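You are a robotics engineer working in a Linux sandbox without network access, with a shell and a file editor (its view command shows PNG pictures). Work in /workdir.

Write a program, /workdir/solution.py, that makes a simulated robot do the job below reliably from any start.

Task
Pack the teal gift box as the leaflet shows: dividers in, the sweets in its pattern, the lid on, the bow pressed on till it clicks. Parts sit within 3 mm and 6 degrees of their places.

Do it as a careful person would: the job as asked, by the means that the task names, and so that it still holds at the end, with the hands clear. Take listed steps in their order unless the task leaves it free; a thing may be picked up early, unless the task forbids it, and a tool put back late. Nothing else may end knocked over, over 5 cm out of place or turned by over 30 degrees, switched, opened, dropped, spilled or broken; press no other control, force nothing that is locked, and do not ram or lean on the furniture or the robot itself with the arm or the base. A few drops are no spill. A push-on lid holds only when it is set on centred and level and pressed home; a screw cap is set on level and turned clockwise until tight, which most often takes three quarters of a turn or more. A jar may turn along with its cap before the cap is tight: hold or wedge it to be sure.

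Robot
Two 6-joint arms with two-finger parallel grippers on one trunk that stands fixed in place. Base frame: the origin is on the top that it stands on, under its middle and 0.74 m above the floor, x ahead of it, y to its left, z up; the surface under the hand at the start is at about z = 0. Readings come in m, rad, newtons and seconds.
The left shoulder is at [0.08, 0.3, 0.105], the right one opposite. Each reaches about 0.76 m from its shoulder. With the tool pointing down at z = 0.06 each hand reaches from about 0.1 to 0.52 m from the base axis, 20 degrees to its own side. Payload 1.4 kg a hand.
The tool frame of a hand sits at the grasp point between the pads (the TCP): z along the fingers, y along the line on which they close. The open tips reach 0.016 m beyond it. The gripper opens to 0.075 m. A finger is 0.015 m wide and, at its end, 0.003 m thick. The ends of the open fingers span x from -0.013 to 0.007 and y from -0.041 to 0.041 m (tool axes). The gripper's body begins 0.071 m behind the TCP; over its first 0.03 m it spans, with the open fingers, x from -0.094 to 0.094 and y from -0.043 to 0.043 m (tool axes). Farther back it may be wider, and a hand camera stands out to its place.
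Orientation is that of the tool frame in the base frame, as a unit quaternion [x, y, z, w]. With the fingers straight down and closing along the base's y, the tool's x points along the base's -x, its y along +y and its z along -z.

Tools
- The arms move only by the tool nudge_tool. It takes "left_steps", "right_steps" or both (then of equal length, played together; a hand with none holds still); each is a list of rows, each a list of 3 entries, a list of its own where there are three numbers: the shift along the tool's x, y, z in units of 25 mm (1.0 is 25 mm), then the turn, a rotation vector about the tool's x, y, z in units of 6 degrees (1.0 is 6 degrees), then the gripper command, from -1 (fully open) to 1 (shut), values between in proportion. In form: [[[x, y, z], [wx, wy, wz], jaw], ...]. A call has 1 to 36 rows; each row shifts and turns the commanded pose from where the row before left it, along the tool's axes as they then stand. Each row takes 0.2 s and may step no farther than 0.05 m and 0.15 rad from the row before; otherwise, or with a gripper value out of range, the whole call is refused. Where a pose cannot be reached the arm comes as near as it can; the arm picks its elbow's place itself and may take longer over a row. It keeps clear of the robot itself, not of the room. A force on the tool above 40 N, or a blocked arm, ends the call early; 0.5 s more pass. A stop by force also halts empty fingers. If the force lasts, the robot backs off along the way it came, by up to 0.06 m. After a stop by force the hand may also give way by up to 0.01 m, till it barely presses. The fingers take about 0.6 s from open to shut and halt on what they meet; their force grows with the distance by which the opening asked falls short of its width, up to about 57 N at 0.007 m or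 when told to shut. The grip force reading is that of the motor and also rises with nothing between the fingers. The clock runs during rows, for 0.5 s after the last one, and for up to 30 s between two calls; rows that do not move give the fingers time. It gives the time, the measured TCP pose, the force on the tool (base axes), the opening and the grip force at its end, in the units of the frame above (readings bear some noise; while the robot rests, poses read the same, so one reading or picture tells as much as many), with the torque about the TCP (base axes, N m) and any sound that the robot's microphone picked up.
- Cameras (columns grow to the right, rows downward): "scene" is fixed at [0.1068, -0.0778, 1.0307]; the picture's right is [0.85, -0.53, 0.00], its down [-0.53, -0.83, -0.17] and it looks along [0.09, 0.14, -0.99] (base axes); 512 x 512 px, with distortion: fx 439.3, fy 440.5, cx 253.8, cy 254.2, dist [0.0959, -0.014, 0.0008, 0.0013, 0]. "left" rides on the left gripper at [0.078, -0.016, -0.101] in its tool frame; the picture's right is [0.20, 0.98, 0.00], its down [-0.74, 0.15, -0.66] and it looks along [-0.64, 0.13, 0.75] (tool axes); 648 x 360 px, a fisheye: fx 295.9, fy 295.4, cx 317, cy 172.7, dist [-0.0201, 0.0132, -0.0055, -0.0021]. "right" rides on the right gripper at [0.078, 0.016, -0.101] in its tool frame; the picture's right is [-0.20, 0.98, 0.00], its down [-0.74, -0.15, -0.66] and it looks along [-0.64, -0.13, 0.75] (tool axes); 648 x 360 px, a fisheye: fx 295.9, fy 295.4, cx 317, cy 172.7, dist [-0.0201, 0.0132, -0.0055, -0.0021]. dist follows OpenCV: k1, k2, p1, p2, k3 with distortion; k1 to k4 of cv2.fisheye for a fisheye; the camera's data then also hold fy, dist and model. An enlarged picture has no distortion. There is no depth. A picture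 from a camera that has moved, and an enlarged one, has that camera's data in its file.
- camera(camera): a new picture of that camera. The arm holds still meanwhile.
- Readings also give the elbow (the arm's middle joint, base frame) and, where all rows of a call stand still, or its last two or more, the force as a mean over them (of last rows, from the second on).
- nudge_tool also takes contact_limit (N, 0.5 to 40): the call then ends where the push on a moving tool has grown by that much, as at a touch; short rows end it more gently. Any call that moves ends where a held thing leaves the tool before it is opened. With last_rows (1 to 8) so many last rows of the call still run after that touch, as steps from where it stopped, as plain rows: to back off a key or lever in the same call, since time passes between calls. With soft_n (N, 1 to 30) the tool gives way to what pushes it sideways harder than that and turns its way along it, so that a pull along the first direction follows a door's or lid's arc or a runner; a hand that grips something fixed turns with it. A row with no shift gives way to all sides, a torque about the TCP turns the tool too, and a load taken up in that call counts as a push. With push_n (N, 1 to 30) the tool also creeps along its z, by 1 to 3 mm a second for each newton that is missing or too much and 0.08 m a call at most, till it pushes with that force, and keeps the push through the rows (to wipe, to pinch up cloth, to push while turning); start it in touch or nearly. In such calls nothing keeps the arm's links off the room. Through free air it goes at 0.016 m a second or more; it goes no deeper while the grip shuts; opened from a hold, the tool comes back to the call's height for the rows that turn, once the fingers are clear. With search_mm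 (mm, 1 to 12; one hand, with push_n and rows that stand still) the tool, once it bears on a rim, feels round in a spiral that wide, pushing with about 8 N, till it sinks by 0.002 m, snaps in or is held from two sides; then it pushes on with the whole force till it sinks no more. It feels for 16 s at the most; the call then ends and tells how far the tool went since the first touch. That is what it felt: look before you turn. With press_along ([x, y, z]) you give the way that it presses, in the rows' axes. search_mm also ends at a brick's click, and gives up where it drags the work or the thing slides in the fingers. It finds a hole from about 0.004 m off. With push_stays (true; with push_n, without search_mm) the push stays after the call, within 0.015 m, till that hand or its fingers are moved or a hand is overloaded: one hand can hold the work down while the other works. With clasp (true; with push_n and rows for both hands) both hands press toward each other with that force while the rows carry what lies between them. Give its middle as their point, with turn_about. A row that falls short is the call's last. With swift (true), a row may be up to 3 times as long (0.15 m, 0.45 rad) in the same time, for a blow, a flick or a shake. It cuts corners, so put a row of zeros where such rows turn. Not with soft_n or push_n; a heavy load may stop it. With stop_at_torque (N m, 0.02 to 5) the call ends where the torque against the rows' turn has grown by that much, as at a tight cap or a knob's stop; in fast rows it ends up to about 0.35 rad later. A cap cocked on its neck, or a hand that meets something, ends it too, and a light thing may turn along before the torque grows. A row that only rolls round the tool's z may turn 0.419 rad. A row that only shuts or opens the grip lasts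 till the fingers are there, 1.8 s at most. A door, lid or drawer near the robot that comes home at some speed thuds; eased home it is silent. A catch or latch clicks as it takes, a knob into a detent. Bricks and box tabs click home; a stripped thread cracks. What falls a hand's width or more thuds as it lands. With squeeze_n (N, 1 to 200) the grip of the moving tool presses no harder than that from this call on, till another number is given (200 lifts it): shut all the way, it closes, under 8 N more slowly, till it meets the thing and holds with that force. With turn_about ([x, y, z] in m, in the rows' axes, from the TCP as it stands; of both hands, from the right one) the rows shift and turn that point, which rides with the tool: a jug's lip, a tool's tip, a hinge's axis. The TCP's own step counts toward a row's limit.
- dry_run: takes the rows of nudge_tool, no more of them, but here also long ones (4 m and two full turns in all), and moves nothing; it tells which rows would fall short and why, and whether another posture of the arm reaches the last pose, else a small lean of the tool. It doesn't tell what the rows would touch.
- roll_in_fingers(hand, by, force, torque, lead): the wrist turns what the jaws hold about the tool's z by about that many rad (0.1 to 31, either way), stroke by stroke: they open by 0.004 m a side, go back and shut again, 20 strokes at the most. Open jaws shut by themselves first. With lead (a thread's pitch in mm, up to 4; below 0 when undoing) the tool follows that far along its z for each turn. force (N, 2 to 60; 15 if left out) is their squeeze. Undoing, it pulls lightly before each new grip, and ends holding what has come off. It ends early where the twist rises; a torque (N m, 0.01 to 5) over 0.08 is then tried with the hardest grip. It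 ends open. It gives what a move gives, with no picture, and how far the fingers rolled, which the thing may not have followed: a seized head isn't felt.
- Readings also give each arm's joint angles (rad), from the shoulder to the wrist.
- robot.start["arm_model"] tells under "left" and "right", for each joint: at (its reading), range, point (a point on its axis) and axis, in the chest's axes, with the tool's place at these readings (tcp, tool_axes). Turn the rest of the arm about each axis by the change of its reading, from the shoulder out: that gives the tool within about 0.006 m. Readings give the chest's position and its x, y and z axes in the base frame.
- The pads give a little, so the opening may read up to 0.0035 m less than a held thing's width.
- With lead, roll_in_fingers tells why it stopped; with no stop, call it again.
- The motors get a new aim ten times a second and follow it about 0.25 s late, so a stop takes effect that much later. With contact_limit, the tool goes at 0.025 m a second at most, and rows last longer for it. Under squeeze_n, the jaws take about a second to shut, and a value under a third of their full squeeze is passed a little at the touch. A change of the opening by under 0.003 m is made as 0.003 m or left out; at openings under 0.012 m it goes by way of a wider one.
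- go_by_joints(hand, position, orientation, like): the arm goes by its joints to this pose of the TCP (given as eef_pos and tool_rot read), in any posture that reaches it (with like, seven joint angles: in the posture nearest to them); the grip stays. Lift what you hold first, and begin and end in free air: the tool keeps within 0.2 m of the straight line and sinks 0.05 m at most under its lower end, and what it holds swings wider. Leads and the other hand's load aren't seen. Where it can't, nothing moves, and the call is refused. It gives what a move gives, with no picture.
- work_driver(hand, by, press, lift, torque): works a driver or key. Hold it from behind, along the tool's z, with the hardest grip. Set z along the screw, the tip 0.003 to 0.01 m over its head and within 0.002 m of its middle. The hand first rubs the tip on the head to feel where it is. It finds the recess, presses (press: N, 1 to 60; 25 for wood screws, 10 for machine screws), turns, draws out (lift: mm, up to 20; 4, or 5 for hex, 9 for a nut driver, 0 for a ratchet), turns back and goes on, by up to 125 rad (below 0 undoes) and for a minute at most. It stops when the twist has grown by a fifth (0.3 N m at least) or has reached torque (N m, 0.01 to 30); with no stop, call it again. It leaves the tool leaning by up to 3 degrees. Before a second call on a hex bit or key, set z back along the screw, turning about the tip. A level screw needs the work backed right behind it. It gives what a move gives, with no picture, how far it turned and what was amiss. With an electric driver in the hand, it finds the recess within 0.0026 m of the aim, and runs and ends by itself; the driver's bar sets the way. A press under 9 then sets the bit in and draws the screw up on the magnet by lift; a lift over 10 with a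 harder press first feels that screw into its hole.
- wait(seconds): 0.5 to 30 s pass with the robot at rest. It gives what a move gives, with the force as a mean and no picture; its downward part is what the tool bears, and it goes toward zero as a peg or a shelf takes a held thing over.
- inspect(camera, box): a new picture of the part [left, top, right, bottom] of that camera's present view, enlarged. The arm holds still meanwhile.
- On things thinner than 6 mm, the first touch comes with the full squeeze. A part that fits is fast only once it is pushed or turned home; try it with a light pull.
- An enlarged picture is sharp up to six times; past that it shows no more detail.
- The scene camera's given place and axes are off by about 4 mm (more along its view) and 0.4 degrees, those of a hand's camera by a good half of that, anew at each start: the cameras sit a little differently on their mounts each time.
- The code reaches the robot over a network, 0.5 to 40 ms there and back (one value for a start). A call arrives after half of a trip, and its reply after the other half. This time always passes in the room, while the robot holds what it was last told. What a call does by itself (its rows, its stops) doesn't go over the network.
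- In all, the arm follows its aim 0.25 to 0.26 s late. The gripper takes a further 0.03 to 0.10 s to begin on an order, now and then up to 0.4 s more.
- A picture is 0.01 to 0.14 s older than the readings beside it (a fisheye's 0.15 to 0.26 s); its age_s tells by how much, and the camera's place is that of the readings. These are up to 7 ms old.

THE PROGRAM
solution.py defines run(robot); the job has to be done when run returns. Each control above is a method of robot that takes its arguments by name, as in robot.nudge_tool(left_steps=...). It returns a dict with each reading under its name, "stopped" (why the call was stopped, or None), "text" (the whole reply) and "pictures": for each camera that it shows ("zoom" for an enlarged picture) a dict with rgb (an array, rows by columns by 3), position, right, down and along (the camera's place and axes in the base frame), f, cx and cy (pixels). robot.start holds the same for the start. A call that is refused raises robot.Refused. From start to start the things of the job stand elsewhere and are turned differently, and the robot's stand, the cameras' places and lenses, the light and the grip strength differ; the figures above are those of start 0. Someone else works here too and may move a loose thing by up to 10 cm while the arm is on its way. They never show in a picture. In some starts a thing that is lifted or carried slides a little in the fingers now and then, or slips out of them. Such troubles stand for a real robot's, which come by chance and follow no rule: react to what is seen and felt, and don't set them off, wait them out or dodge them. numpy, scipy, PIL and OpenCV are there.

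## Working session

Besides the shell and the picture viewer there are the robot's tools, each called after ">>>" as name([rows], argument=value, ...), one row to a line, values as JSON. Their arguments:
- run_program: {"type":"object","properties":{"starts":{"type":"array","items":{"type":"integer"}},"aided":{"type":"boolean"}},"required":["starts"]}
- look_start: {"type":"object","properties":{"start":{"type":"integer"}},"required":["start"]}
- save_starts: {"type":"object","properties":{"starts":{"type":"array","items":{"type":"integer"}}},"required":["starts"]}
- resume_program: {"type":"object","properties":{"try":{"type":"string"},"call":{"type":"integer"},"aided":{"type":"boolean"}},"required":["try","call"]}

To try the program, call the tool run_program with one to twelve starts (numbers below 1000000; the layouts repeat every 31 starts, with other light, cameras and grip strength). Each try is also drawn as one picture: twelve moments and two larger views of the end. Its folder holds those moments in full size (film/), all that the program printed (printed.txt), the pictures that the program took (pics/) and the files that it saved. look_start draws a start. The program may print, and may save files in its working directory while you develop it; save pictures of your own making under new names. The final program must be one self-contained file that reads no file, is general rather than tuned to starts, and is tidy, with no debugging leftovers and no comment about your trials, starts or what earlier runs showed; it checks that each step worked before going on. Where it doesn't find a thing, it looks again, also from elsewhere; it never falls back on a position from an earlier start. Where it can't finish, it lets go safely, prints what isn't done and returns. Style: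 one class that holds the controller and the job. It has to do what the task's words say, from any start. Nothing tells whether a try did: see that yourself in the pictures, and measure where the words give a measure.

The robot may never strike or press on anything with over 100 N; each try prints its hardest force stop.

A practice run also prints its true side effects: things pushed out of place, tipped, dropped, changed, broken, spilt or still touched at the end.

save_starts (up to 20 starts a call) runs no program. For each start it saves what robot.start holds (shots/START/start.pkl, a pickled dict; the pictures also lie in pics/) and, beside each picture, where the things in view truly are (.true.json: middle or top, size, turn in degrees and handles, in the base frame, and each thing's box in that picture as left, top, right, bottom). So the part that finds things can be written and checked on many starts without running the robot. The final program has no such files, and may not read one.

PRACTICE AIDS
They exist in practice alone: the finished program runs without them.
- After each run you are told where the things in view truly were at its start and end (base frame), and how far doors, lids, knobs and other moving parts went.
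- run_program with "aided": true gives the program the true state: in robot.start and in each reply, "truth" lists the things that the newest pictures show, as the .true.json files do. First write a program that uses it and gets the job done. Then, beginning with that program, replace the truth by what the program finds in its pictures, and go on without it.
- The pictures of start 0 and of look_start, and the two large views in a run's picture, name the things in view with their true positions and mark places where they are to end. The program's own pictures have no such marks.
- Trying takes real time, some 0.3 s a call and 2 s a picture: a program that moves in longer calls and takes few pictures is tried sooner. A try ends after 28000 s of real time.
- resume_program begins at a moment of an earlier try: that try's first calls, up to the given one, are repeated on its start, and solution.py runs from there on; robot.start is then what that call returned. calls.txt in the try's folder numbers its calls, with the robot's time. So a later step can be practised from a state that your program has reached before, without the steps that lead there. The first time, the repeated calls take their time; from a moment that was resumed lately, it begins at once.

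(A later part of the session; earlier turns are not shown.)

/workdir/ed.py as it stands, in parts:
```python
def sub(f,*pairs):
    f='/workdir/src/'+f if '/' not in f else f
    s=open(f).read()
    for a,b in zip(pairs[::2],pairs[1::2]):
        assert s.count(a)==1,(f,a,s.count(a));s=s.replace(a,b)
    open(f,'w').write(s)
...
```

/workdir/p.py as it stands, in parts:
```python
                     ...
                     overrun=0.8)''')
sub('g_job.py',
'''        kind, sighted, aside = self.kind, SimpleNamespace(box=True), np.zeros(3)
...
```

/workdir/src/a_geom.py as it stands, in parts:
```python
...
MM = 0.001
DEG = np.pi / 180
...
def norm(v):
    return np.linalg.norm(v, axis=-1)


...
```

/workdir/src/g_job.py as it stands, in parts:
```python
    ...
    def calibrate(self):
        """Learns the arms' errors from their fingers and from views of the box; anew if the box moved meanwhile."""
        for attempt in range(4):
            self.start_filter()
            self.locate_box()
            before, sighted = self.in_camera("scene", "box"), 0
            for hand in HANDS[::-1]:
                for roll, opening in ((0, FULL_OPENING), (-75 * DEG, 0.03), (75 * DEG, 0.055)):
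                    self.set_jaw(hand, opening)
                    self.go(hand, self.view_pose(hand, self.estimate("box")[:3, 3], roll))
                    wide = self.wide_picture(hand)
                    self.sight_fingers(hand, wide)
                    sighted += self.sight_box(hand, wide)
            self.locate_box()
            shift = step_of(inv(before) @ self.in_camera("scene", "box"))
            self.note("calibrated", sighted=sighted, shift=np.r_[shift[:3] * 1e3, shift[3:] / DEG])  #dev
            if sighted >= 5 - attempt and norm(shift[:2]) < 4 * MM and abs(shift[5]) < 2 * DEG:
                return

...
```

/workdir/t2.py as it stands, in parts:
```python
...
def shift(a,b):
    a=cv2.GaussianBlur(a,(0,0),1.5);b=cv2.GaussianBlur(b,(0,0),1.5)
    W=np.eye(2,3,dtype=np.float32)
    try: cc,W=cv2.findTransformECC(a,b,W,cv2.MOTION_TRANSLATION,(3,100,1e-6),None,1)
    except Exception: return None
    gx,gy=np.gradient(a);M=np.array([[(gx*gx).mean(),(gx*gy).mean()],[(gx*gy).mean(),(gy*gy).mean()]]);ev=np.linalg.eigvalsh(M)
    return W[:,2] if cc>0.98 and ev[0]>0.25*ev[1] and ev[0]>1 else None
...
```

View /workdir/v/m.jpg

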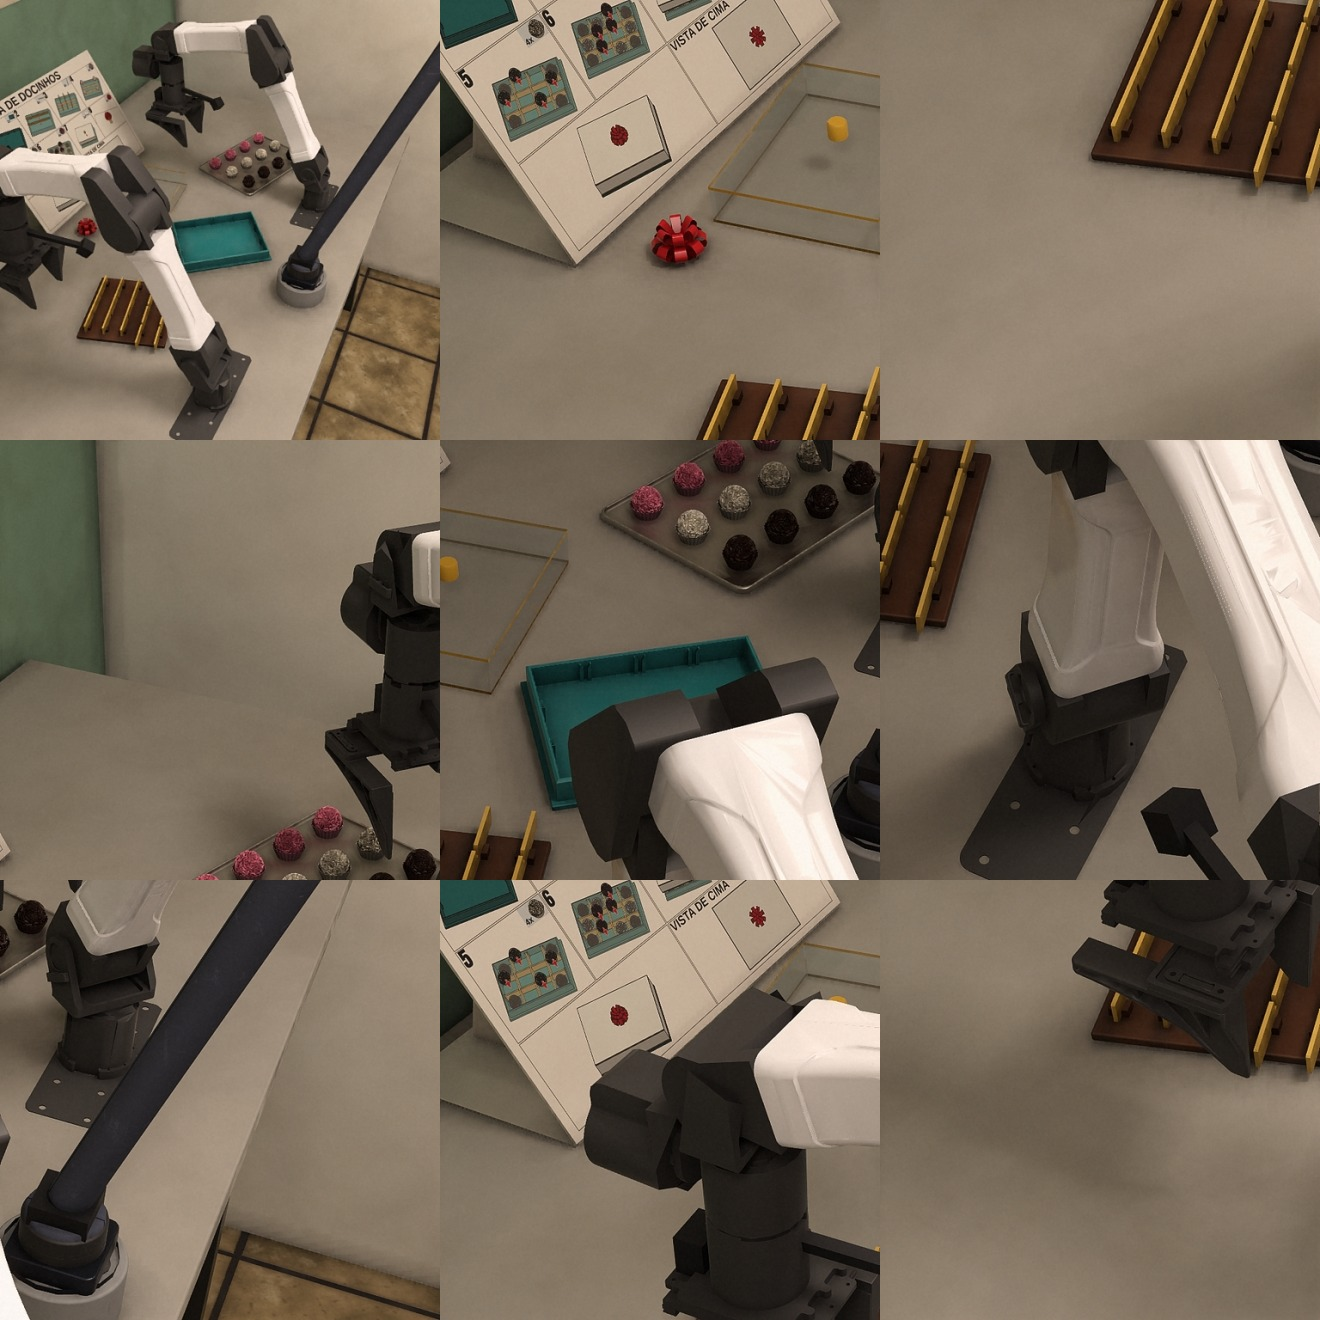

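```bash
cd /workdir && python - <<'E'
from ed import *
sub('g_job.py','norm(shift[:2]) < 4 * MM and abs(shift[5]) < 2 * DEG','norm(shift[:2]) < (4 + 3 * attempt) * MM and abs(shift[5]) < 2 * DEG')
E
python build.py final; sed -n '470,899p' src/g_job.py | grep -v '#dev'
```

```text
2139 lines
        self.holder = None
        self.grip(hand, max(self.kind.parting * MM, self.opening(hand) + 6 * MM), squeeze_n=200)
        self.rise(hand)

    def way_to_turn(self, turn):
        """The easiest way to take a toppled sweet across its cup and set it down turned toward upright by so much.

        Where the fingers have no room for that, they take it from another side and only bring it to a vacant spot.
        It is best laid down in line with the arm, which can then turn it further.
        """
        T, ways = self.estimate("part"), []
        hold, here = pose((0, 0, 5 * MM - FINGER_TIP)), flat(*apply(T, UP * 0.013)[:2], 0, lowest(T, SWEET))
        others = self.finds(self.kind.finder, self.kind.name)
        vacant = [spot for spot in self.vacant if all(norm(gap(spot, other)[:2]) > 0.03 for other in others)]
        square = yaw_of(self.estimate("box")) if self.in_box(T) else heading_of(T)
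        grips = [(heading_of(T) + (90 - 90 * side) * DEG, bias * DEG, side * turn)
                 for side in (1, -1) for bias in (0, 7, -7, 14)]
        grips += [(square + yaw * DEG, bias * DEG, 0) for yaw in range(0, 360, 45) for bias in (0, 15, -15)]
        for hand, (yaw, bias, swing) in itertools.product(HANDS, grips):
            pick = pointing_down(apply(T, UP * 0.013), yaw, bias - swing / 2) @ hold
            toll = (self.strain(hand, pick) + self.setbacks(hand, pick) + self.pinch(pick, CELL_OPENING)
                    + 4 * abs(bias) + 1.8 * (not swing))
            grounds = (vacant[-3:] or [here]) + [here] * (swing != 0 and not self.in_box(T))
            for ground, roll in itertools.product(grounds, np.radians([0, 45, -45, 80, -80, 110, -110])):
                middle = ground[:3, 3] + UP * 0.016
                put = pointing_down(middle, self.facing(hand, middle) + roll, bias + swing / 2) @ hold
                askew = abs(np.sin(roll + heading_of(T) - yaw)) + self.random.uniform(0, 0.3)
                ways.append(SimpleNamespace(cost=toll + askew + (toll < np.inf and self.strain(hand, put)), hand=hand,
                                            grasp=inv(T) @ pick, put=put, ground=ground[2, 3], turn=abs(swing)))
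        return min(ways, key=lambda way: way.cost)

    def turn_up(self):
        """Turns a toppled sweet toward upright, and gives the pose at which to look for it next.

        The wrist cannot lean far enough to do that in one go: a sweet that lies on its ball
        is laid on the side of its cup, and from there it is set on its base. Where a finger
        lands on a sweet that lies against a wall, closing a little rolls the sweet clear.
        """
        tilt, ground = tilt_of(self.estimate("part")), lowest(self.estimate("part"), SWEET)
        way = self.way_to_turn(min(tilt - (75 if tilt > 90 * DEG else 14) * DEG, 58 * DEG))
        hand = way.hand

        def aim():
            return self.into_cell(self.estimate("part") @ way.grasp, CELL_OPENING)[0]

        self.set_jaw(hand, (CELL_OPENING if self.in_box(aim()) else self.kind.opening) * MM)
        if way.cost == np.inf or not self.settle(hand, aim, 32, lambda: self.sight_loose(hand), 2 - self.in_box(aim())):
            self.failures.append((hand, aim()))
        elif self.lower(hand, aim(), 0.006) > 7 * MM:
            self.failures.append((hand, aim()))
            self.grip(hand, 0.024, squeeze_n=self.kind.squeeze)
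            self.rise(hand)
        else:
            self.close_on(way)
            self.doubt("part", spread(1, (8, 8, 0)))
            if self.rise(hand) and self.go(hand, raised(way.put, 0.025)) and self.holds(hand):
                self.sight_part(hand)
                T, ground = self.part_pose(), way.ground
                rest = unit(np.cross(T[:3, 2], UP)) * np.clip(tilt_of(T) - tilt + way.turn, -8 * DEG, 8 * DEG)
                self.go(hand, turned_about(self.tool(hand), apply(T, UP * BALL), rest))
                self.lower(hand, raised(self.tool(hand), ground - lowest(self.part_pose(), SWEET) - 2 * MM), 0.004)
            else:
                self.failures.append((hand, self.tool(hand, self.origin)))
            self.release(hand)
        return flat(*apply(self.estimate("part"), UP * BALL)[:2], 0, ground)

    def tip_over(self, way):
        """Lays a divider that stands on its head flat, by a finger's stroke that leads away from the box."""
        hand, T = way.hand, self.estimate("part") @ pose(UP * 0.022, (np.pi, 0, 0))
        goal = self.easiest(hand, T, 2, way.grasp)[1] @ way.grasp
        stroke = np.copysign(0.03, gap(goal, self.estimate("box"))[:3] @ goal[:3, 1])
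        self.set_jaw(hand, 0.03)
        if self.go(hand, raised(goal, 0.02)) and self.glide(hand, goal):
            self.glide(hand, goal @ pose((0, stroke, 0)))
        self.rise(hand)

    def edge_way(self, hand):
        """The easiest way to take a fallen divider by its edges, at a spot where the fingertips can pass below it."""
        part, ways = self.estimate("part"), []
        middle, solids = apply(part, UP * 0.009), placed(self.estimate("box"), BOX[:1] + BOX_WALLS + self.contents())
        soles = [(x * MM, side * y * MM, FINGER_TIP)
                 for x in range(-9, 10, 3) for y in range(9, 21, 2) for side in (-1, 1)]
        for T, x in itertools.product((part, part @ flat(0, 0, np.pi)), range(0, -45, -6)):
            line = pose(middle, UP * yaw_of(T)) @ pose(turn=(0, -np.arcsin(T[2, 0]), 0))
            pick = line @ tips_at((x * MM, 0, -0.006 - 0.009 * abs(T[2, 2])), 0)
            pick = raised(pick, max(0, -0.002 - apply(pick, soles)[:, 2].mean()))
            down = apply(pick, soles) - (pick[:3, 3] + UP)
            blocked = first_hit(solids, pick[:3, 3] + UP, unit(down)) < norm(down)
            cost = self.strain(hand, pick) + self.setbacks(hand, pick) + 20 * blocked.mean() - 0.005 * x
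            ways.append(SimpleNamespace(cost=cost, hand=hand, source=T, grasp=inv(T) @ pick))
        return min(ways, key=lambda way: way.cost)

    def receive(self, hand, grasp):
        """Takes the divider from the other hand with this grasp, or leaves it there; tells whether it took it."""
        self.assume("part", self.part_pose(), spread(4, 3))
        self.giver, self.holder = self.holder, None
        self.set_jaw(hand, 0.03)

        def aim(aside=0.0, back=0.0):
            return self.estimate("part") @ grasp @ pose((0, aside, -back))

        seen = [self.go(hand, aim(aside, back)) and self.sight_part(hand)
                for aside, back in ((0.03, 0.04), (-0.03, 0.04), (0, 0.03))]
        if any(seen) and self.go(hand, aim(0, 0.012)) and self.glide(hand, aim()):
            self.close_on(SimpleNamespace(hand=hand, grasp=grasp))
        passed = self.holds(hand) and self.opening(hand) < self.kind.width[1] * MM
        if not passed:
            self.assume("part", inv(self.tool(self.giver)) @ self.part_pose(), self.kind.held_within)
            self.holder, self.giver = self.giver, hand
        self.grip(self.giver, 0.032, squeeze_n=200)
        self.glide(self.giver, self.tool(self.giver) @ pose((0, 0, -0.04)))
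        self.giver = None
        return passed

    def held_out(self, taker, grasp, roll):
        """The holder's pose that offers the divider between the arms, rolled by about so many degrees."""
        def room(T):
            return min(joint_room(self.arms[hand].chain, self.angles_for(hand, T @ hold))
                       for hand, hold in ((self.holder, inv(self.estimate("part"))), (taker, grasp)))

        side = 1 if (self.holder if roll else taker) == "left" else -1
        line = flat(0.28, 0.12 * side, -100 * side * DEG, 0.11) @ pose(turn=(0, -25 * DEG, 0))
        poses = {more: line @ pose(turn=((roll + more) * DEG, 0, 0)) @ pose(-UP * 0.009) for more in range(-30, 31, 10)}
        best = max(poses, key=lambda more: room(poses[more]) - 0.005 * abs(more))
        return poses[best] @ inv(self.estimate("part"))

    def hand_over(self, giver, taker, grasp):
        """Passes the divider on; where the taker's fingers shut on nothing, they reach farther next time."""
        return any(self.holds(giver) and self.receive(taker, grasp @ pose((0, 0, farther)))
                   for farther in (0, 0.004, 0.008))

    def stand_up(self, way):
        """Gets a fallen divider upright into the hand that is to put it in; tells whether it did.

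        That hand lifts it by its edges and holds it out. The other takes its end, turns it and passes it back.
        """
        kind, hand, other = self.kind, way.hand, HANDS[way.hand == "left"]
        edge, self.kind = self.edge_way(hand), kind.fallen
        self.failures.append((hand, edge.source @ edge.grasp))
        taken = edge.cost < np.inf and self.take(edge)
        self.kind, origin, done = kind, self.origin, False
        if not taken:
            return False
        by_end = tips_at(((kind.radius - 13) * MM, 0, 0.009), np.pi, 85 * DEG)
        by_top = min((tips_at((kind.holds[0][0] * MM, 0, 0.005), 0, lean * DEG) for lean in (0, 10, 19)),
                     key=lambda grasp: self.easiest(hand, way.goal, 2, grasp)[0] + 1.5 * abs(grasp[0, 2]))
        if self.go(hand, self.held_out(other, by_end, np.copysign(90, -self.estimate("part")[1, 2]))):
            self.sight_part(hand)
            done = (self.hand_over(hand, other, by_end) and self.glide(other, self.held_out(hand, by_top, 0))
                    and self.hand_over(other, hand, by_top))
        self.forget_views()
        self.origin = origin if self.holder == hand else self.arms[other].aim
        if not done:
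            self.give_up_part()
        return done

    def put_back(self):
        """Sets what a hand still holds down where it was taken from, and lets go."""
        hand = self.holder
        if hand and self.holds(hand):
            self.go(hand, raised(self.tool(hand, self.origin), 0.04))
            self.lower(hand, self.tool(hand, self.origin), 0.006)
        if hand:
            self.release(hand)

    def put(self, hand, place):
        """Sets the held part down at a place that is given in the box's frame; tells whether it did.

        A part that meets something on its way down is lifted and aimed anew. A divider that has
        caught on the box's wall tips the wrist, and is then aimed away from the end that stayed up.
        """
        kind, sighted = self.kind, SimpleNamespace(box=True)
        aside = -kind.overrun * MM * flat(0, 0, self.facing(hand, (self.estimate("box") @ place)[:3, 3]))[:3, 0]

        def aim():
            return moved(self.estimate("box") @ place, aside) @ inv(self.estimate("part"))

        def look():
            wide = self.wide_picture(hand)
            sighted.box = self.sight_box(hand, wide)
            self.doubt("part", kind.held_within / 9)
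            return sighted.box and self.holds(hand) and self.sight_part(hand, wide)

        self.doubt("part", kind.held_within)
        for _ in range(5):
            place = inv(self.estimate("box")) @ self.easiest(
                hand, self.estimate("box") @ place, kind.turns[1], inv(self.estimate("part")))[1]
            if (self.stand_off(hand, aim(), 0.02, (kind.entry + 12) * MM) and look()
                    and self.settle(hand, aim, kind.entry, look, 1.0)):
                if self.seat(hand, aim()):
                    self.release(hand)
                    return True
                if kind.slender:
                    _, across, _ = axes = (self.estimate("box") @ place)[:3, :3].T
                    aside += np.sign(gap(self.tool(hand), aim())[3:] @ across) * 1.5 * MM * axes[0]
                elif kind.shape is SWEET:
                    self.failures.append((hand, aim()))
                self.glide(hand, raised(aim(), kind.entry * MM))
            else:
                self.failures.append((hand, aim()))
            if self.holds(hand) and not sighted.box:
                self.locate_box()
            if not self.holds(hand):
                return False
        return False

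    def seat(self, hand, goal):
        """Lowers the held part, presses it home if it needs that, and tells whether it is down."""
        self.clicked = False
        height = self.lower(hand, raised(goal, -0.5 * MM), 0.004)
        for force in self.kind.presses:
            if height < 7 * MM and not self.clicked:
                self.press(hand, force)
        if self.kind.name == "bow" and not self.clicked:
            self.failures.append((hand, goal))
        return self.clicked or gap(self.tool(hand), goal)[2] < 4.5 * MM

    def check(self, hand, place):
        """Looks at the part that was just set down: None if it is not seen, else whether it sits well."""
        kind, left_at = self.kind, inv(self.estimate("box")) @ self.estimate("part")
        if kind.shape is SWEET:
            left_at = flat(*left_at[:2, 3], 0, FLOOR)
        self.set_jaw(hand, FULL_OPENING if kind.name == "bow" else 0.06)
        sits = None
        for attempt, roll in enumerate((0, 50 * DEG, -50 * DEG)):
            if attempt or kind.slender:
                self.view_part(hand, self.estimate("box") @ place, roll)
            else:
                self.go(hand, self.tool(hand))
            wide = self.wide_picture(hand)
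            if not self.sight_box(hand, wide):
                self.locate_box()
                continue
            if sits is None:
                self.assume("part", self.estimate("box") @ left_at, (1 + 3 * attempt) * kind.lands_within)
            if self.sight_part(hand, wide):
                miss = step_of(inv(self.estimate("box") @ place) @ self.estimate("part")) / MM
                tilt = np.arccos(min(1.0, self.estimate("part")[2, 2]))
                if norm(miss[:2]) < kind.leeway[0] and abs(miss[2]) + kind.radius * tilt < kind.leeway[1]:
                    return True
                if sits is False:
                    break
                sits = False
        return sits

    def fetch(self, sources, places):
        """Picks up one of the parts; gives the way by which it goes to one of the places, or None if that fails."""
        way = self.choose(sources, places) if sources else None
        if way is None:
            self.mirages = []
            return None
        for view in self.views:
            view.gone.append(way.source)
        for _ in range(7):
            if not self.spot(way):
                self.mirages.append(way.source)
                break
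            toppled = self.toppled()
            if self.kind.slender and tilt_of(self.part_pose()) > 160 * DEG:
                self.tip_over(way)
                break
            if toppled and self.kind.slender:
                if self.stand_up(way):
                    return way
                continue
            source = self.turn_up() if toppled else self.estimate("part")
            tried, way = way, self.choose([source], [way.place])
            if way and toppled:
                continue
            if not (way and self.take(way)):
                way = way or tried
                break
            if self.kind.shape is SWEET and not (self.lost or self.in_box(source)):
                self.vacant.append(source)
            return way
        self.failures.append((way.hand, way.source @ way.grasp))
        return None

    def true_up(self, hand, place):
        """Checks the part that stands at a place, and sets it anew till it sits well; tells whether it is there.

        The bow is taken anew where it stands and pressed again till it has clicked and stayed on.
        """
        for attempt in range(5):
            sits = self.check(hand, place)
            if self.kind.name == "bow" and self.clicked:
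                break
            if sits is None:
                return False
            sits = sits and self.kind.name != "bow"
            way = self.choose([self.estimate("part")], [place]) if attempt < 4 and not sits else None
            if way is None:
                break
            hand = way.hand
            if not self.take(way):
                self.failures.append((hand, way.source @ way.grasp))
            elif not self.put(hand, place):
                return False
        if sits is False:
            self.faults.append(f"a {self.kind.name} part does not sit quite in its place")
        self.packed.append((self.kind, inv(self.estimate("box")) @ self.estimate("part")))
        return True

    def give_up_part(self):
        """Frees the hand after a failed try, and notes where a part was last known to be."""
        self.put_back()
        T = self.estimate("part")
        self.lost, self.review_due = [flat(*T[:2, 3], yaw_of(T))], True

    def review(self):
        """Looks at each packed sweet again before the lid goes on, and sets right any that has been nudged."""
        self.review_due = False
        for index in [k for k, (kind, _) in enumerate(self.packed) if kind.shape is SWEET][::-1]:
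            self.kind, at = self.packed.pop(index)
            place = min(self.kind.places, key=lambda cell: norm(gap(cell, at)[:2]))
            T = self.estimate("box") @ at
            hand = nearer_hand(T)
            self.view_part(hand, T)
            self.assume("part", T, self.kind.lands_within)
            if not self.true_up(hand, place):
                self.give_up_part()

    def open_places(self, kind):
        return [place for place in kind.places
                if all(other is not kind or norm(gap(place, at)[:2]) > 0.02 for other, at in self.packed)]

    def bring_box_back(self):
        """Draws the box back to where it first stood, by its wall; beside an empty cell if that can be."""
        holds = [(x * PITCH, side * 0.071, 0) for x in (-1.5, -0.5, 0.5, 1.5) for side in (-1, 1)]
        holds += [(side * 0.0945, y * PITCH, 90) for y in (-1, 0, 1) for side in (-1, 1)]
        ways = []
        for hand, (x, y, yaw), back, lean in itertools.product(HANDS, holds, (0, 180), (0, 12, -12)):
            grasp = tips_at((x, y, 0.018), (yaw + back) * DEG, lean * DEG)
            crowded = any(norm(at[:2, 3] - (x, y)) < 0.03 for at in self.packed_sweets())
            cost = sum(self.strain(hand, T @ grasp) for T in (self.estimate("box"), self.box_home))
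            cost += self.setbacks(hand, self.estimate("box") @ grasp) + 0.05 * abs(lean) + 3 * crowded
            ways.append((cost, hand, grasp))
        cost, hand, grasp = min(ways, key=lambda way: way[0])

        def aim():
            return self.estimate("box") @ grasp

        self.failures.append((hand, aim()))
        self.set_jaw(hand, 0.013)
        if cost < np.inf and self.settle(hand, aim, 25, lambda: self.sight_box(hand, self.wide_picture(hand)), 1.5):
            if self.lower(hand, aim(), 0.006) < 3 * MM:
                self.grip(hand, 0, squeeze_n=200)
                self.glide(hand, raised(self.box_home @ grasp, MM))
                self.grip(hand, 0.013)
            self.rise(hand)
        self.review_due = True
        self.locate_box()

    def pack_one(self):
        """Brings a part of the present kind to one of its places; tells whether it did.

        A lid that fell onto the box is first laid back where it lay before, so that the sweets can be seen.
        """
        places = self.open_places(self.kind)
        sources = self.loose_parts(len(places))
        if (sources and norm(gap(self.estimate("box"), self.box_home)[:2]) > 0.025 and not self.lid_is_on()
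                and max(min(way.cost for way in ways) for ways in zip(*self.ways(sources, places))) > CRAMPED):
            self.bring_box_back()
        lifting_off = self.kind.name == "lid" and any(map(self.perched, sources))
        way = self.fetch(sources, [inv(self.estimate("box")) @ self.homes[0]] if lifting_off else places)
        if way is None:
            return False
        if lifting_off:
            self.origin = self.angles_for(way.hand, way.goal @ way.grasp)
        else:
            if self.kind.name == "lid":
                self.homes = [way.source]
            if self.put(way.hand, way.place) and self.true_up(way.hand, way.place):
                return True
        self.give_up_part()
        return False

    def pack_all(self, kind):
        """Brings a part of this kind to each of its open places; leaves off where the sweets must be seen to first.

        After a failure the table is looked over anew, unless a find has merely turned out to be no part.
        """
        self.kind, self.failures, self.mirages, self.homes, self.lost = kind, [], [], [], []
        self.homes = self.loose_parts(len(self.open_places(kind)))
        for _ in range(3 * len(kind.places) + 10):
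            if kind.name == "lid" and self.review_due and not any(map(self.perched, self.loose_parts(1))):
                return self.review()
            mirages = len(self.mirages)
            if not self.pack_one() and len(self.mirages) <= mirages:
                self.forget_views()
            if not self.open_places(kind):
                return
        raise Unfinished(f"{len(self.open_places(kind))} of the {kind.name} parts could not be placed")

    def pack(self):
        """Does the whole job; where it cannot, it lets go and says what is left undone."""
        try:
            self.calibrate()
            for kind in STEPS * 6:
                if kind is next(filter(self.open_places, STEPS), None):
                    self.pack_all(kind)
        except (Unfinished, self.robot.Refused) as trouble:
            self.faults.append(str(trouble))
            for hand in HANDS:
                self.rebase(hand)
            self.put_back()
        self.park(*HANDS)
        self.faults += [f"{kind.name} not packed" for kind in filter(self.open_places, STEPS)]
        print("Not done: " + "; ".join(self.faults) if self.faults else "The gift box is packed.")


def run(robot):
    GiftBoxPacker(robot).pack()
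```

```bash
cd /workdir && grep -v '#dev' src/f_robot.py; sed -n 1,30p src/a_geom.py
```

```text
# ---------------------------------------------------------------- the controller and the job

HANDS = ("left", "right")
FULL_OPENING = 0.075
CELL_OPENING = 35.5
CRAMPED = 8
DEAD_BAND = np.array([6.5, 10.3, 7.5, 7.5, 6.3, 6.3]) * 1e-3
DITHER = np.array([9, 12, -11, 7.5, 5, 9]) * 1e-3
STIFFNESS = np.array([80, 80, 80, 10, 10, 10])
ASIDE = {"left": [(135, 0.26), (0, 0.13)], "right": [(42, 0.12), (-90, 0.12)]}
TOUR = [(0.09, 0.14, -10), (0.18, 0.12, 40), (0.19, 0.14, -20), (0.31, 0.1, 0), (0.32, -0.08, -10), (0.3, -0.08, -110),
        (0.23, -0.21, -115), (0.22, -0.23, -30), (0.19, -0.03, -15), (0.11, -0.15, -25)]
LEAST_SHARE = {"dark": 0.4, "trim": 0.35}
SLOTS = {"left": slice(0, 30), "right": slice(30, 60), "scene": slice(60, 66),
         "box": slice(66, 72), "part": slice(72, 78)}
ARM_ERRORS = np.array([[0.03, 0.02, 0.02, 0.03, 0.03, 0.035],
                       [0.0, 0.03, 0.03, 0.15, 0.15, 0.15],
                       [0.001, 0.001, 0.0015, 0.006, 0.006, 0.0],
                       [0.0012, 0.0012, 0.0012, 0.007, 0.007, 0.005],
                       [0.002, 0.002, 0.002, 0.005, 0.005, 0.005]])
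OFFSET, SAG, BASE, LOCAL, MOUNT = range(5)


def nearer_hand(T):
    return "left" if T[1, 3] > 0 else "right"


def row_of(step, jaw):
    """The row of nudge_tool for a step along the tool's axes."""
    return [(step[:3] / 0.025).tolist(), (step[3:] / (6 * DEG)).tolist(), jaw]


class Unfinished(Exception):
    """The job cannot be finished."""


class GiftBoxPacker:
    """Moves the arms, keeps track of where things truly are, and packs the box.

    The arms are not where they read. One Kalman filter therefore estimates each arm's errors
    (joint offsets, sag, its base, a rest that holds near the last look only, its camera's mount)
    together with the scene camera, the box and the part that is being worked on.
    """

    def __init__(self, robot):
        self.robot, self.reading = robot, robot.start
        chest = pose(self.reading["chest position"], np.array(self.reading["chest axes"]).T)
        self.arms = {}
        for hand in HANDS:
            self.arms[hand] = arm = SimpleNamespace(
                chain=make_chain(self.reading["arm_model"][hand], chest), jaw=-1.0, aside=False, shallow=0.0,
                mount=inv(self.read_pose(hand)) @ given_pose(self.reading["pictures"][hand]))
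            self.rebase(hand)
            arm.looked_from = arm.aim
        self.posts = np.array([(0, 0)] + [arm.chain["points"][0, :2] for arm in self.arms.values()])
        self.start_filter()
        self.kind, self.holder, self.giver, self.origin, self.clicked = STEPS[0], None, None, None, False
        self.box_home, self.homes, self.vacant, self.mirages, self.lost = None, [], [], [], []
        self.review_due, self.share, self.random = True, 0.0, np.random.default_rng(0)
        self.views, self.looks, self.packed, self.failures, self.faults = [], 0, [], [], []

    # ------------------------------------------------------------ where things are

    def start_filter(self):
        self.state, self.anchors = np.zeros(78), {}
        self.covariance = np.diag(np.r_[np.tile(ARM_ERRORS.ravel(), 2), np.zeros(18)] ** 2)
        self.assume("scene", given_pose(self.robot.start["pictures"]["scene"]), spread((4, 4, 8), 0.4))
        self.assume("box", np.eye(4), spread(1, 1))
        self.assume("part", np.eye(4), spread(1, 1))

    def read_pose(self, hand):
        turn = Rotation.from_quat(self.reading[hand + "_tool_rot"]).as_matrix()
        return pose(self.reading[hand + "_eef_pos"], turn)

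    def read_angles(self, hand):
        coarse = np.array(self.reading[hand + "_joint angles"])[JOINTS]
        fine = solve_angles(self.arms[hand].chain, self.read_pose(hand), coarse)
        return coarse if fine is None else fine

    def opening(self, hand):
        return self.reading[hand + "_opening"]

    def kinship(self, hand, angles):
        """How much of the error that the last look found still holds at these joint angles."""
        return np.exp(-(norm(angles - self.arms[hand].looked_from) / 0.9) ** 2)

    def tool(self, hand, angles=None, state=None):
        """The true pose of the tool at these joint readings (the present ones if left out)."""
        chain = self.arms[hand].chain
        angles = self.read_angles(hand) if angles is None else angles
        errors = (self.state if state is None else state)[SLOTS[hand]].reshape(5, 6)
        T, points, axes = forward(chain, angles)
        lever = -np.cross(axes, apply(T, (-0.03, 0, -0.08)) - points)[:, 2]
        T = forward(chain, angles + errors[OFFSET] + errors[SAG] * lever)[0]
        foot = pose(chain["points"][0])
        return moved(stepped(foot, errors[BASE]) @ inv(foot) @ T, errors[LOCAL] * self.kinship(hand, angles))

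    def mount(self, hand, state=None):
        errors = (self.state if state is None else state)[SLOTS[hand]].reshape(5, 6)
        return stepped(self.arms[hand].mount, errors[MOUNT])

    def estimate(self, slot, state=None):
        """The pose of the scene camera, the box or the part; a held part's is in its tool's frame."""
        return stepped(self.anchors[slot], (self.state if state is None else state)[SLOTS[slot]])

    def camera(self, name, angles=None, state=None):
        if name == "scene":
            return self.estimate("scene", state)
        return self.tool(name, angles, state) @ self.mount(name, state)

    def assume(self, slot, T, covariance):
        """Starts the estimate of a pose anew."""
        index = SLOTS[slot]
        self.anchors[slot], self.state[index] = T, 0
        self.covariance[index], self.covariance[:, index] = 0, 0
        self.covariance[index, index] = covariance

    def doubt(self, slot, covariance):
        self.covariance[SLOTS[slot], SLOTS[slot]] += covariance

    def angles_for(self, hand, goal):
        """Joint readings at which the tool is truly at the goal, or None if that is out of reach."""
        chain = self.arms[hand].chain
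        angles = solve_angles(chain, goal)
        for _ in range(3):
            if joint_room(chain, angles) < -0.15:
                return None
            aim = forward(chain, angles)[0] @ inv(self.tool(hand, angles)) @ goal
            angles = solve_angles(chain, aim, angles)
        return angles if joint_room(chain, angles) > 0.025 else None

    # ------------------------------------------------------------ looking

    def picture(self, name, box=None):
        reply = self.robot.camera(camera=name) if box is None else self.robot.inspect(camera=name, box=box)
        picture = dict(reply["pictures"][name if box is None else "zoom"])
        picture["cx"], picture["cy"] = picture["cx"] - 0.5, picture["cy"] - 0.5
        if name in HANDS:
            self.carry_errors_over(name)
        picture["camera"] = self.camera(name)
        return picture

    def enlarged(self, name, point, radius):
        """An enlarged picture of what lies within this radius of a point in the base frame."""
        lens = self.robot.start["pictures"][name]
        size = np.array(lens["rgb"].shape[1::-1])
        local = apply(inv(self.camera(name)), point)
        half = int(np.clip(lens["f"] * radius / norm(local), size[0] / 12, size[1] / 2))
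        middle = np.clip(project(lens, local), half, size - half).astype(int)
        return self.picture(name, np.r_[middle - half, middle + half].tolist())

    def carry_errors_over(self, hand):
        """Lets the local part of an arm's error fade with the way gone since its last look."""
        angles = self.read_angles(hand)
        if np.array_equal(angles, self.arms[hand].looked_from):
            return
        kept = self.kinship(hand, angles)
        index = slice(SLOTS[hand].start + 6 * LOCAL, SLOTS[hand].start + 6 * LOCAL + 6)
        self.state[index] *= kept
        self.covariance[index] *= kept
        self.covariance[:, index] *= kept
        self.covariance[index, index] += (1 - kept ** 2) * np.diag(ARM_ERRORS[LOCAL] ** 2) + spread(0.6, 0.15)
        self.arms[hand].looked_from = angles

    def arm_shapes(self, hand):
        """Rough solids round an arm and its hand, in the base frame."""
        T, joints, _ = forward(self.arms[hand].chain, self.read_angles(hand))
        cube = np.array(list(itertools.product((-0.038, 0.038), repeat=3)))
        return ([solid(np.r_[a + cube, b + cube]) for a, b in zip(joints, joints[1:])]
                + placed(T, finger_shapes(self.opening(hand), 10) + PALM + CAMERA_HOUSING))

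    def blockers(self, name):
        """What of the robot hides a camera's view, in that camera's frame."""
        if name == "scene":
            return placed(inv(self.camera(name)), POLE + self.arm_shapes("left") + self.arm_shapes("right"))
        shapes = placed(inv(self.mount(name)), finger_shapes(self.opening(name), 1.5) + PALM)
        if self.giver:
            shapes += placed(inv(self.camera(name)) @ self.tool(self.giver), finger_shapes(self.opening(self.giver), 3))
        return shapes

    def forecast(self, seen):
        """The pose seen(state), its slopes along the state, and its covariance."""
        guess = seen(self.state)
        slopes = np.column_stack([step_of(inv(guess) @ seen(self.state + 1e-5 * e))
                                  for e in np.eye(len(self.state))]) / 1e-5
        return guess, slopes, slopes @ self.covariance @ slopes.T + spread(0.01, 0.005)

    def measure(self, seen, pictures, solids, colour, blockers, slot=None, slack=None):
        """Fits solids whose pose in the camera is seen(state), and takes a good fit into the filter.

        The thing in the slot may have been displaced within slack; that is believed if it fits clearly better.
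        """
        (guess, slopes, prior), least = self.forecast(seen), LEAST_SHARE.get(colour, 0.45)
        if colour == "trim":
            solids = plain_lines(solids, inv(guess)[:3, 3])
        fit = fit_outline(pictures, solids, colour, guess, 2 * prior, blockers)
        if slack is not None and fit.share < 0.9:
            wider = prior + slopes[:, SLOTS[slot]] @ slack @ slopes[:, SLOTS[slot]].T
            other = fit_outline(pictures, solids, colour, guess, 2 * wider, blockers)
            if other.share > max(fit.share, least) + 0.1:
                self.doubt(slot, slack)
                fit, prior = other, wider
        self.share = fit.share
        if fit.share < least or fit.count < 15:
            return False
        noise = np.linalg.inv(fit.information + 1e-6 * np.linalg.inv(prior))
        innovation = step_of(inv(guess) @ fit.pose)
        innovation += noise @ np.linalg.solve(2 * prior, innovation)
        weights = np.linalg.inv(prior + noise + spread(0.15, 0.1))
        if innovation @ weights @ innovation > 60:
            return False
        target = stepped(guess, prior @ weights @ innovation)
        for _ in range(2):
            miss = step_of(inv(seen(self.state)) @ target)
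            self.state += self.covariance @ slopes.T @ np.linalg.solve(prior, miss)
        self.covariance -= self.covariance @ slopes.T @ weights @ slopes @ self.covariance
        return True

    def in_camera(self, name, slot, angles=None, state=None):
        """The pose of the box or the part in a camera's frame."""
        if slot == "part" and self.holder == name:
            return inv(self.mount(name, state)) @ self.estimate(slot, state)
        return inv(self.camera(name, angles, state)) @ self.estimate(slot, state)

    def sight(self, name, pictures, slot, solids, colour, in_box=(), slack=None):
        """Measures the box or the part in pictures that this camera has just taken.

        Solids that stand in the box, given in its frame, are known to hide what is behind them,
        and to leave no edge where a divider is seen against them.
        """
        angles = self.read_angles(name) if name in HANDS else None
        blockers = self.blockers(name) + placed(self.in_camera(name, "box"), in_box)
        if slot == "box" and self.holder == name:
            blockers += placed(self.in_camera(name, "part"), self.kind.shape)
        if slot == "part" and self.kind.slender:
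            blockers += veils(placed(self.in_camera(name, "box"), self.contents()))
        return self.measure(lambda state: self.in_camera(name, slot, angles, state),
                            pictures, solids, colour, blockers, slot, slack)

    def sight_fingers(self, hand, picture):
        """Finds how the camera sits on its hand from the outline of the fingers."""
        return self.measure(lambda state: inv(self.mount(hand, state)), [picture],
                            finger_shapes(self.opening(hand)), "dark",
                            placed(inv(self.mount(hand)), PALM))

    # ------------------------------------------------------------ moving

    def rebase(self, hand):
        """Takes the present reading for the commanded pose."""
        arm = self.arms[hand]
        arm.aim = self.read_angles(hand)
        arm.command = forward(arm.chain, arm.aim)[0]

    def play(self, paths, **options):
        """Plays joint paths, given by hand, as rows; tells whether they ran to their end."""
        rows = {hand: self.rows_for(hand, path) for hand, path in paths.items()}
        count = max(len(steps) for steps in rows.values())
        for hand, steps in rows.items():
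            steps += [[[0, 0, 0], [0, 0, 0], self.arms[hand].jaw]] * (count - len(steps))
        for first in range(0, count, 36):
            self.reading = self.robot.nudge_tool(
                **{hand + "_steps": steps[first:first + 36] for hand, steps in rows.items()}, **options)
            for sound in re.findall("snap|click|pop", str(self.reading.get("heard"))):
                self.clicked = sound != "pop"
            if self.reading["stopped"] or "out of reach" in self.reading["text"]:
                for hand in paths:
                    self.rebase(hand)
                return False
        return True

    def rows_for(self, hand, path):
        arm, rows = self.arms[hand], []
        for angles in np.clip(path, arm.chain["range"][:, 0] + 0.01, arm.chain["range"][:, 1] - 0.01):
            step = gap(forward(arm.chain, angles)[0], arm.command)
            parts = int(max(norm(step[:3]) / 0.04, norm(step[3:]) / 0.125, np.abs(angles - arm.aim).max() / 0.25)) + 1
            for between in np.linspace(arm.aim, angles, parts + 1)[1:]:
                T = forward(arm.chain, between)[0]
                rows.append(row_of(step_of(inv(arm.command) @ T), arm.jaw))
                arm.command = T
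            arm.aim = angles
        return rows

    def sweep(self, hand, start, end, pace):
        """A joint path that swings the tool about the arm's foot and keeps what it holds level."""
        chain = self.arms[hand].chain
        A, B = forward(chain, start)[0], forward(chain, end)[0]
        foot, swing = chain["points"][0], (end[0] - start[0]) * chain["axes"][0, 2]
        turn = swing + (end[5] - start[5]) * chain["axes"][5, 2]
        turn += wrap(yaw_of(B @ inv(A)) - turn)
        tip = rotvec(inv(A) @ pose(turn=-turn * UP) @ B)
        reach = apply(pose(turn=-swing * UP), B[:3, 3] - foot) + foot - A[:3, 3]
        length = norm(reach) + abs(swing) * norm(B[:2, 3] - foot[:2])
        count = int(max(length / pace, (abs(turn) + norm(tip)) / 0.09)) + 2
        path = [start]
        for share in 0.5 - 0.5 * np.cos(np.linspace(0, np.pi, count + 1)[1:]):
            position = apply(pose(foot, share * swing * UP), A[:3, 3] + share * reach - foot)
            goal = pose(position, (pose(turn=share * turn * UP) @ A @ pose(turn=share * tip))[:3, :3])
            angles = solve_angles(chain, goal, path[-1])
            path.append(angles if joint_room(chain, angles) > 0.02 else start + share * (end - start))
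        return path[1:-1] + [end]

    def line(self, hand, start, end, pace):
        """A straight path, commanded ahead by each joint's friction so that it stays straight."""
        chain = self.arms[hand].chain
        A, B = forward(chain, start)[0], forward(chain, end)[0]
        step = gap(B, A)
        path, last = [], start
        for share in np.linspace(0, 1, int(max(norm(step[:3]) / pace, norm(step[3:]) / 0.1)) + 2)[1:]:
            angles = solve_angles(chain, moved(A, share * step), last)
            last = start + share * (end - start) if angles is None else angles
            path.append(last + np.clip(2 * (last - start), -DEAD_BAND, DEAD_BAND))
        return path + path[-1:]

    def overhead(self, hand, T, height):
        """Joint angles for this pose lifted to a height, drawn toward the arm's foot if need be."""
        inward = unit(np.r_[self.arms[hand].chain["points"][0, :2] - T[:2, 3], 0])
        for pull in np.arange(0, 0.2, 0.01):
            angles = self.angles_for(hand, moved(T, UP * max(0, height - T[2, 3]) + pull * inward))
            if angles is not None:
                return angles
        return self.arms[hand].aim

    def folded(self, hand, swing, radius):
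        """The pose of a tool at this radius from its arm's foot, swung outward by so many degrees."""
        foot = self.arms[hand].chain["points"][0]
        yaw = np.sign(foot[1]) * swing * DEG
        return pointing_down((foot[0] + radius * np.cos(yaw), foot[1] + radius * np.sin(yaw), 0.11), yaw)

    def route(self, hand, goal, aside=False):
        """The joint path to a goal, by way of a clear height unless it is close by.

        An arm swings aside and back folded in, which keeps it within the table's bounds.
        """
        arm, end = self.arms[hand], self.angles_for(hand, goal)
        if end is None:
            return None
        here = self.tool(hand, arm.aim)
        step = gap(goal, here)
        stops = [arm.aim, end]
        if norm(step[:2]) > 0.05 or norm(step[3:]) > 0.3:
            between = [here, self.folded(hand, 20, 0.13), goal] if aside != arm.aside else [here, goal]
            stops[1:1] = [self.overhead(hand, T, self.kind.travel * MM) for T in between]
        arm.aside = aside
        return [angles for a, b in zip(stops, stops[1:]) if np.abs(a - b).max() > 1e-3
                for angles in self.sweep(hand, a, b, 0.024)] + [end]

    def go(self, hand, goal):
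        """Moves to a goal and shakes the joints, ever less, so that they rest free of friction."""
        self.park(*set(HANDS) - {hand, self.giver})
        path = None if goal is None else self.route(hand, goal)
        if path is None:
            return False
        end = path.pop()
        shakes = [end + DITHER * size * (-1) ** k for k, size in enumerate(np.linspace(2.1, 0.7, 7))]
        self.play({hand: path + shakes + [end] * 3})
        self.rebase(hand)
        return norm(gap(goal, self.tool(hand))[:3]) < 0.01

    def glide(self, hand, goal):
        """Moves in a straight line, as out of a tight place."""
        end = self.angles_for(hand, goal)
        return end is not None and self.play({hand: self.line(hand, self.arms[hand].aim, end, 0.006) + [end]})

    def lower(self, hand, goal, pace):
        """Glides down to a goal, creeps on while friction holds the arm back, and eases off; gives how high it ends."""
        arm, end = self.arms[hand], self.angles_for(hand, goal)
        if end is not None and self.play({hand: self.line(hand, arm.aim, end, pace)}):
            for _ in range(3):
                if not 0.7 * MM < gap(self.tool(hand), goal)[2] < 7 * MM:
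                    break
                self.play({hand: [arm.aim + 0.7 * (end - self.read_angles(hand))] * 2})
            self.play({hand: [self.read_angles(hand)]})
        return gap(self.tool(hand), goal)[2]

    def set_jaw(self, hand, opening):
        self.arms[hand].jaw = float(np.clip(1 - 2 * opening / FULL_OPENING, -1, 1))

    def grip(self, hand, opening, **options):
        self.set_jaw(hand, opening)
        self.play({hand: [self.arms[hand].aim] * 2}, **options)

    def facing(self, hand, point):
        """The yaw from the arm's foot toward a point."""
        way = point[:2] - self.arms[hand].chain["points"][0, :2]
        return np.arctan2(way[1], way[0])

    def within_reach(self, hand, angles):
        """Whether the arm would follow a command to these joint angles."""
        arm = self.arms[hand]
        row = row_of(step_of(inv(arm.command) @ forward(arm.chain, angles)[0]), arm.jaw)
        return "fall short" not in self.robot.dry_run(**{hand + "_steps": [row]})["text"]

    def press(self, hand, force):
        """Pushes down with the fingertips and eases off; each joint is commanded as far ahead as it will yield.

        After a click the fingers loosen while half of the push stays, so that they pull nothing off again.
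        """
        rest = self.arms[hand].aim
        T, points, axes = forward(self.arms[hand].chain, rest)
        ahead = -force * jacobian(T @ pose((0, 0, FINGER_TIP)), points, axes)[2] / STIFFNESS

        def push(*shares):
            return self.play({hand: [rest + share * ahead for share in shares]})

        if self.within_reach(hand, rest + 1.05 * ahead) and push(0.2, 0.4, 0.6, 0.8, 1, 1):
            if push(0.75, 0.5) and self.clicked:
                self.grip(hand, self.opening(hand) + 12 * MM)
            push(0.3, 0.1, 0)

    def park(self, *hands, stance=0):
        """Takes these arms clear of the work: an empty one aside, a laden one back over its source."""
        paths = {}
        for hand in hands:
            laden = hand == self.holder
            goal = raised(self.tool(hand, self.origin), 0.05) if laden else self.folded(hand, *ASIDE[hand][stance])
            if norm(gap(goal, self.tool(hand))[:3]) > 0.025:
                paths[hand] = self.route(hand, goal, not laden) or [self.arms[hand].aim]
        if paths:
            self.play(paths)
"""Packs the gift box: dividers, sweets, lid and bow, guided by the hand cameras."""
import itertools
import re
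from types import SimpleNamespace

import cv2
import numpy as np
from scipy import ndimage, optimize
from scipy.spatial import ConvexHull
from scipy.spatial.transform import Rotation

MM = 0.001
DEG = np.pi / 180
UP = np.array([0.0, 0.0, 1.0])


# ---------------------------------------------------------------- poses

def pose(position=(0, 0, 0), turn=(0, 0, 0)):
    """A 4x4 pose from a position and a rotation vector or matrix."""
    T = np.eye(4)
    turn = np.array(turn, float)
    T[:3, :3] = turn if turn.ndim == 2 else cv2.Rodrigues(turn)[0]
    T[:3, 3] = position
    return T


def inv(T):
    return pose(-T[:3, :3].T @ T[:3, 3], T[:3, :3].T)
```

```bash
cd /workdir && grep -nE 'note|#dev|print\(|open\(|\.log|\.last|TODO' solution.py; python -m pyflakes solution.py 2>&1 | head; awk 'length>120' solution.py | wc -l; tail -12 runs/042_start313/calls.txt | cut -c1-200; grep -ciE 'snap|pop|heard' runs/042_start313/calls.txt; cp -r src src_043
```

```text
265:            maps[name] = 0.5 * np.log((red + 10) * (green + 10) / (blue + 10) ** 2)
267:            maps[name] = -np.log(red + green + 10)
269:            maps[name] = np.sqrt(np.maximum(0, cv2.cornerMinEigenVal(np.log(red + green + blue + 60), 11) / 4))
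271:            shade = np.log(red + green + blue + 60)
273:            maps[name] = 0.25 * np.log(cv2.GaussianBlur(grain, (0, 0), 1.5) + 0.006)
314:    shade = np.log(sum(sample(tint(picture, "rgb"), spots + k * along) for k in (-1, 0, 1)) + 60)
745:    shade = np.log(view["rgb"].sum(2, dtype=np.float32) + 30)
2031:        """Frees the hand after a failed try, and notes where a part was last known to be."""
2135:        print("Not done: " + "; ".join(self.faults) if self.faults else "The gift box is packed.")
python3.13: No module named pyflakes
0
203 412.6 s nudge_tool
204 412.6 s dry_run
205 414.4 s nudge_tool
206 415.3 s nudge_tool
207 416.4 s nudge_tool
208 417.6 s nudge_tool
209 418.7 s nudge_tool
210 420.8 s nudge_tool
211 423.8 s nudge_tool
212 423.8 s inspect
213 424.4 s inspect
214 430.6 s nudge_tool
0
```

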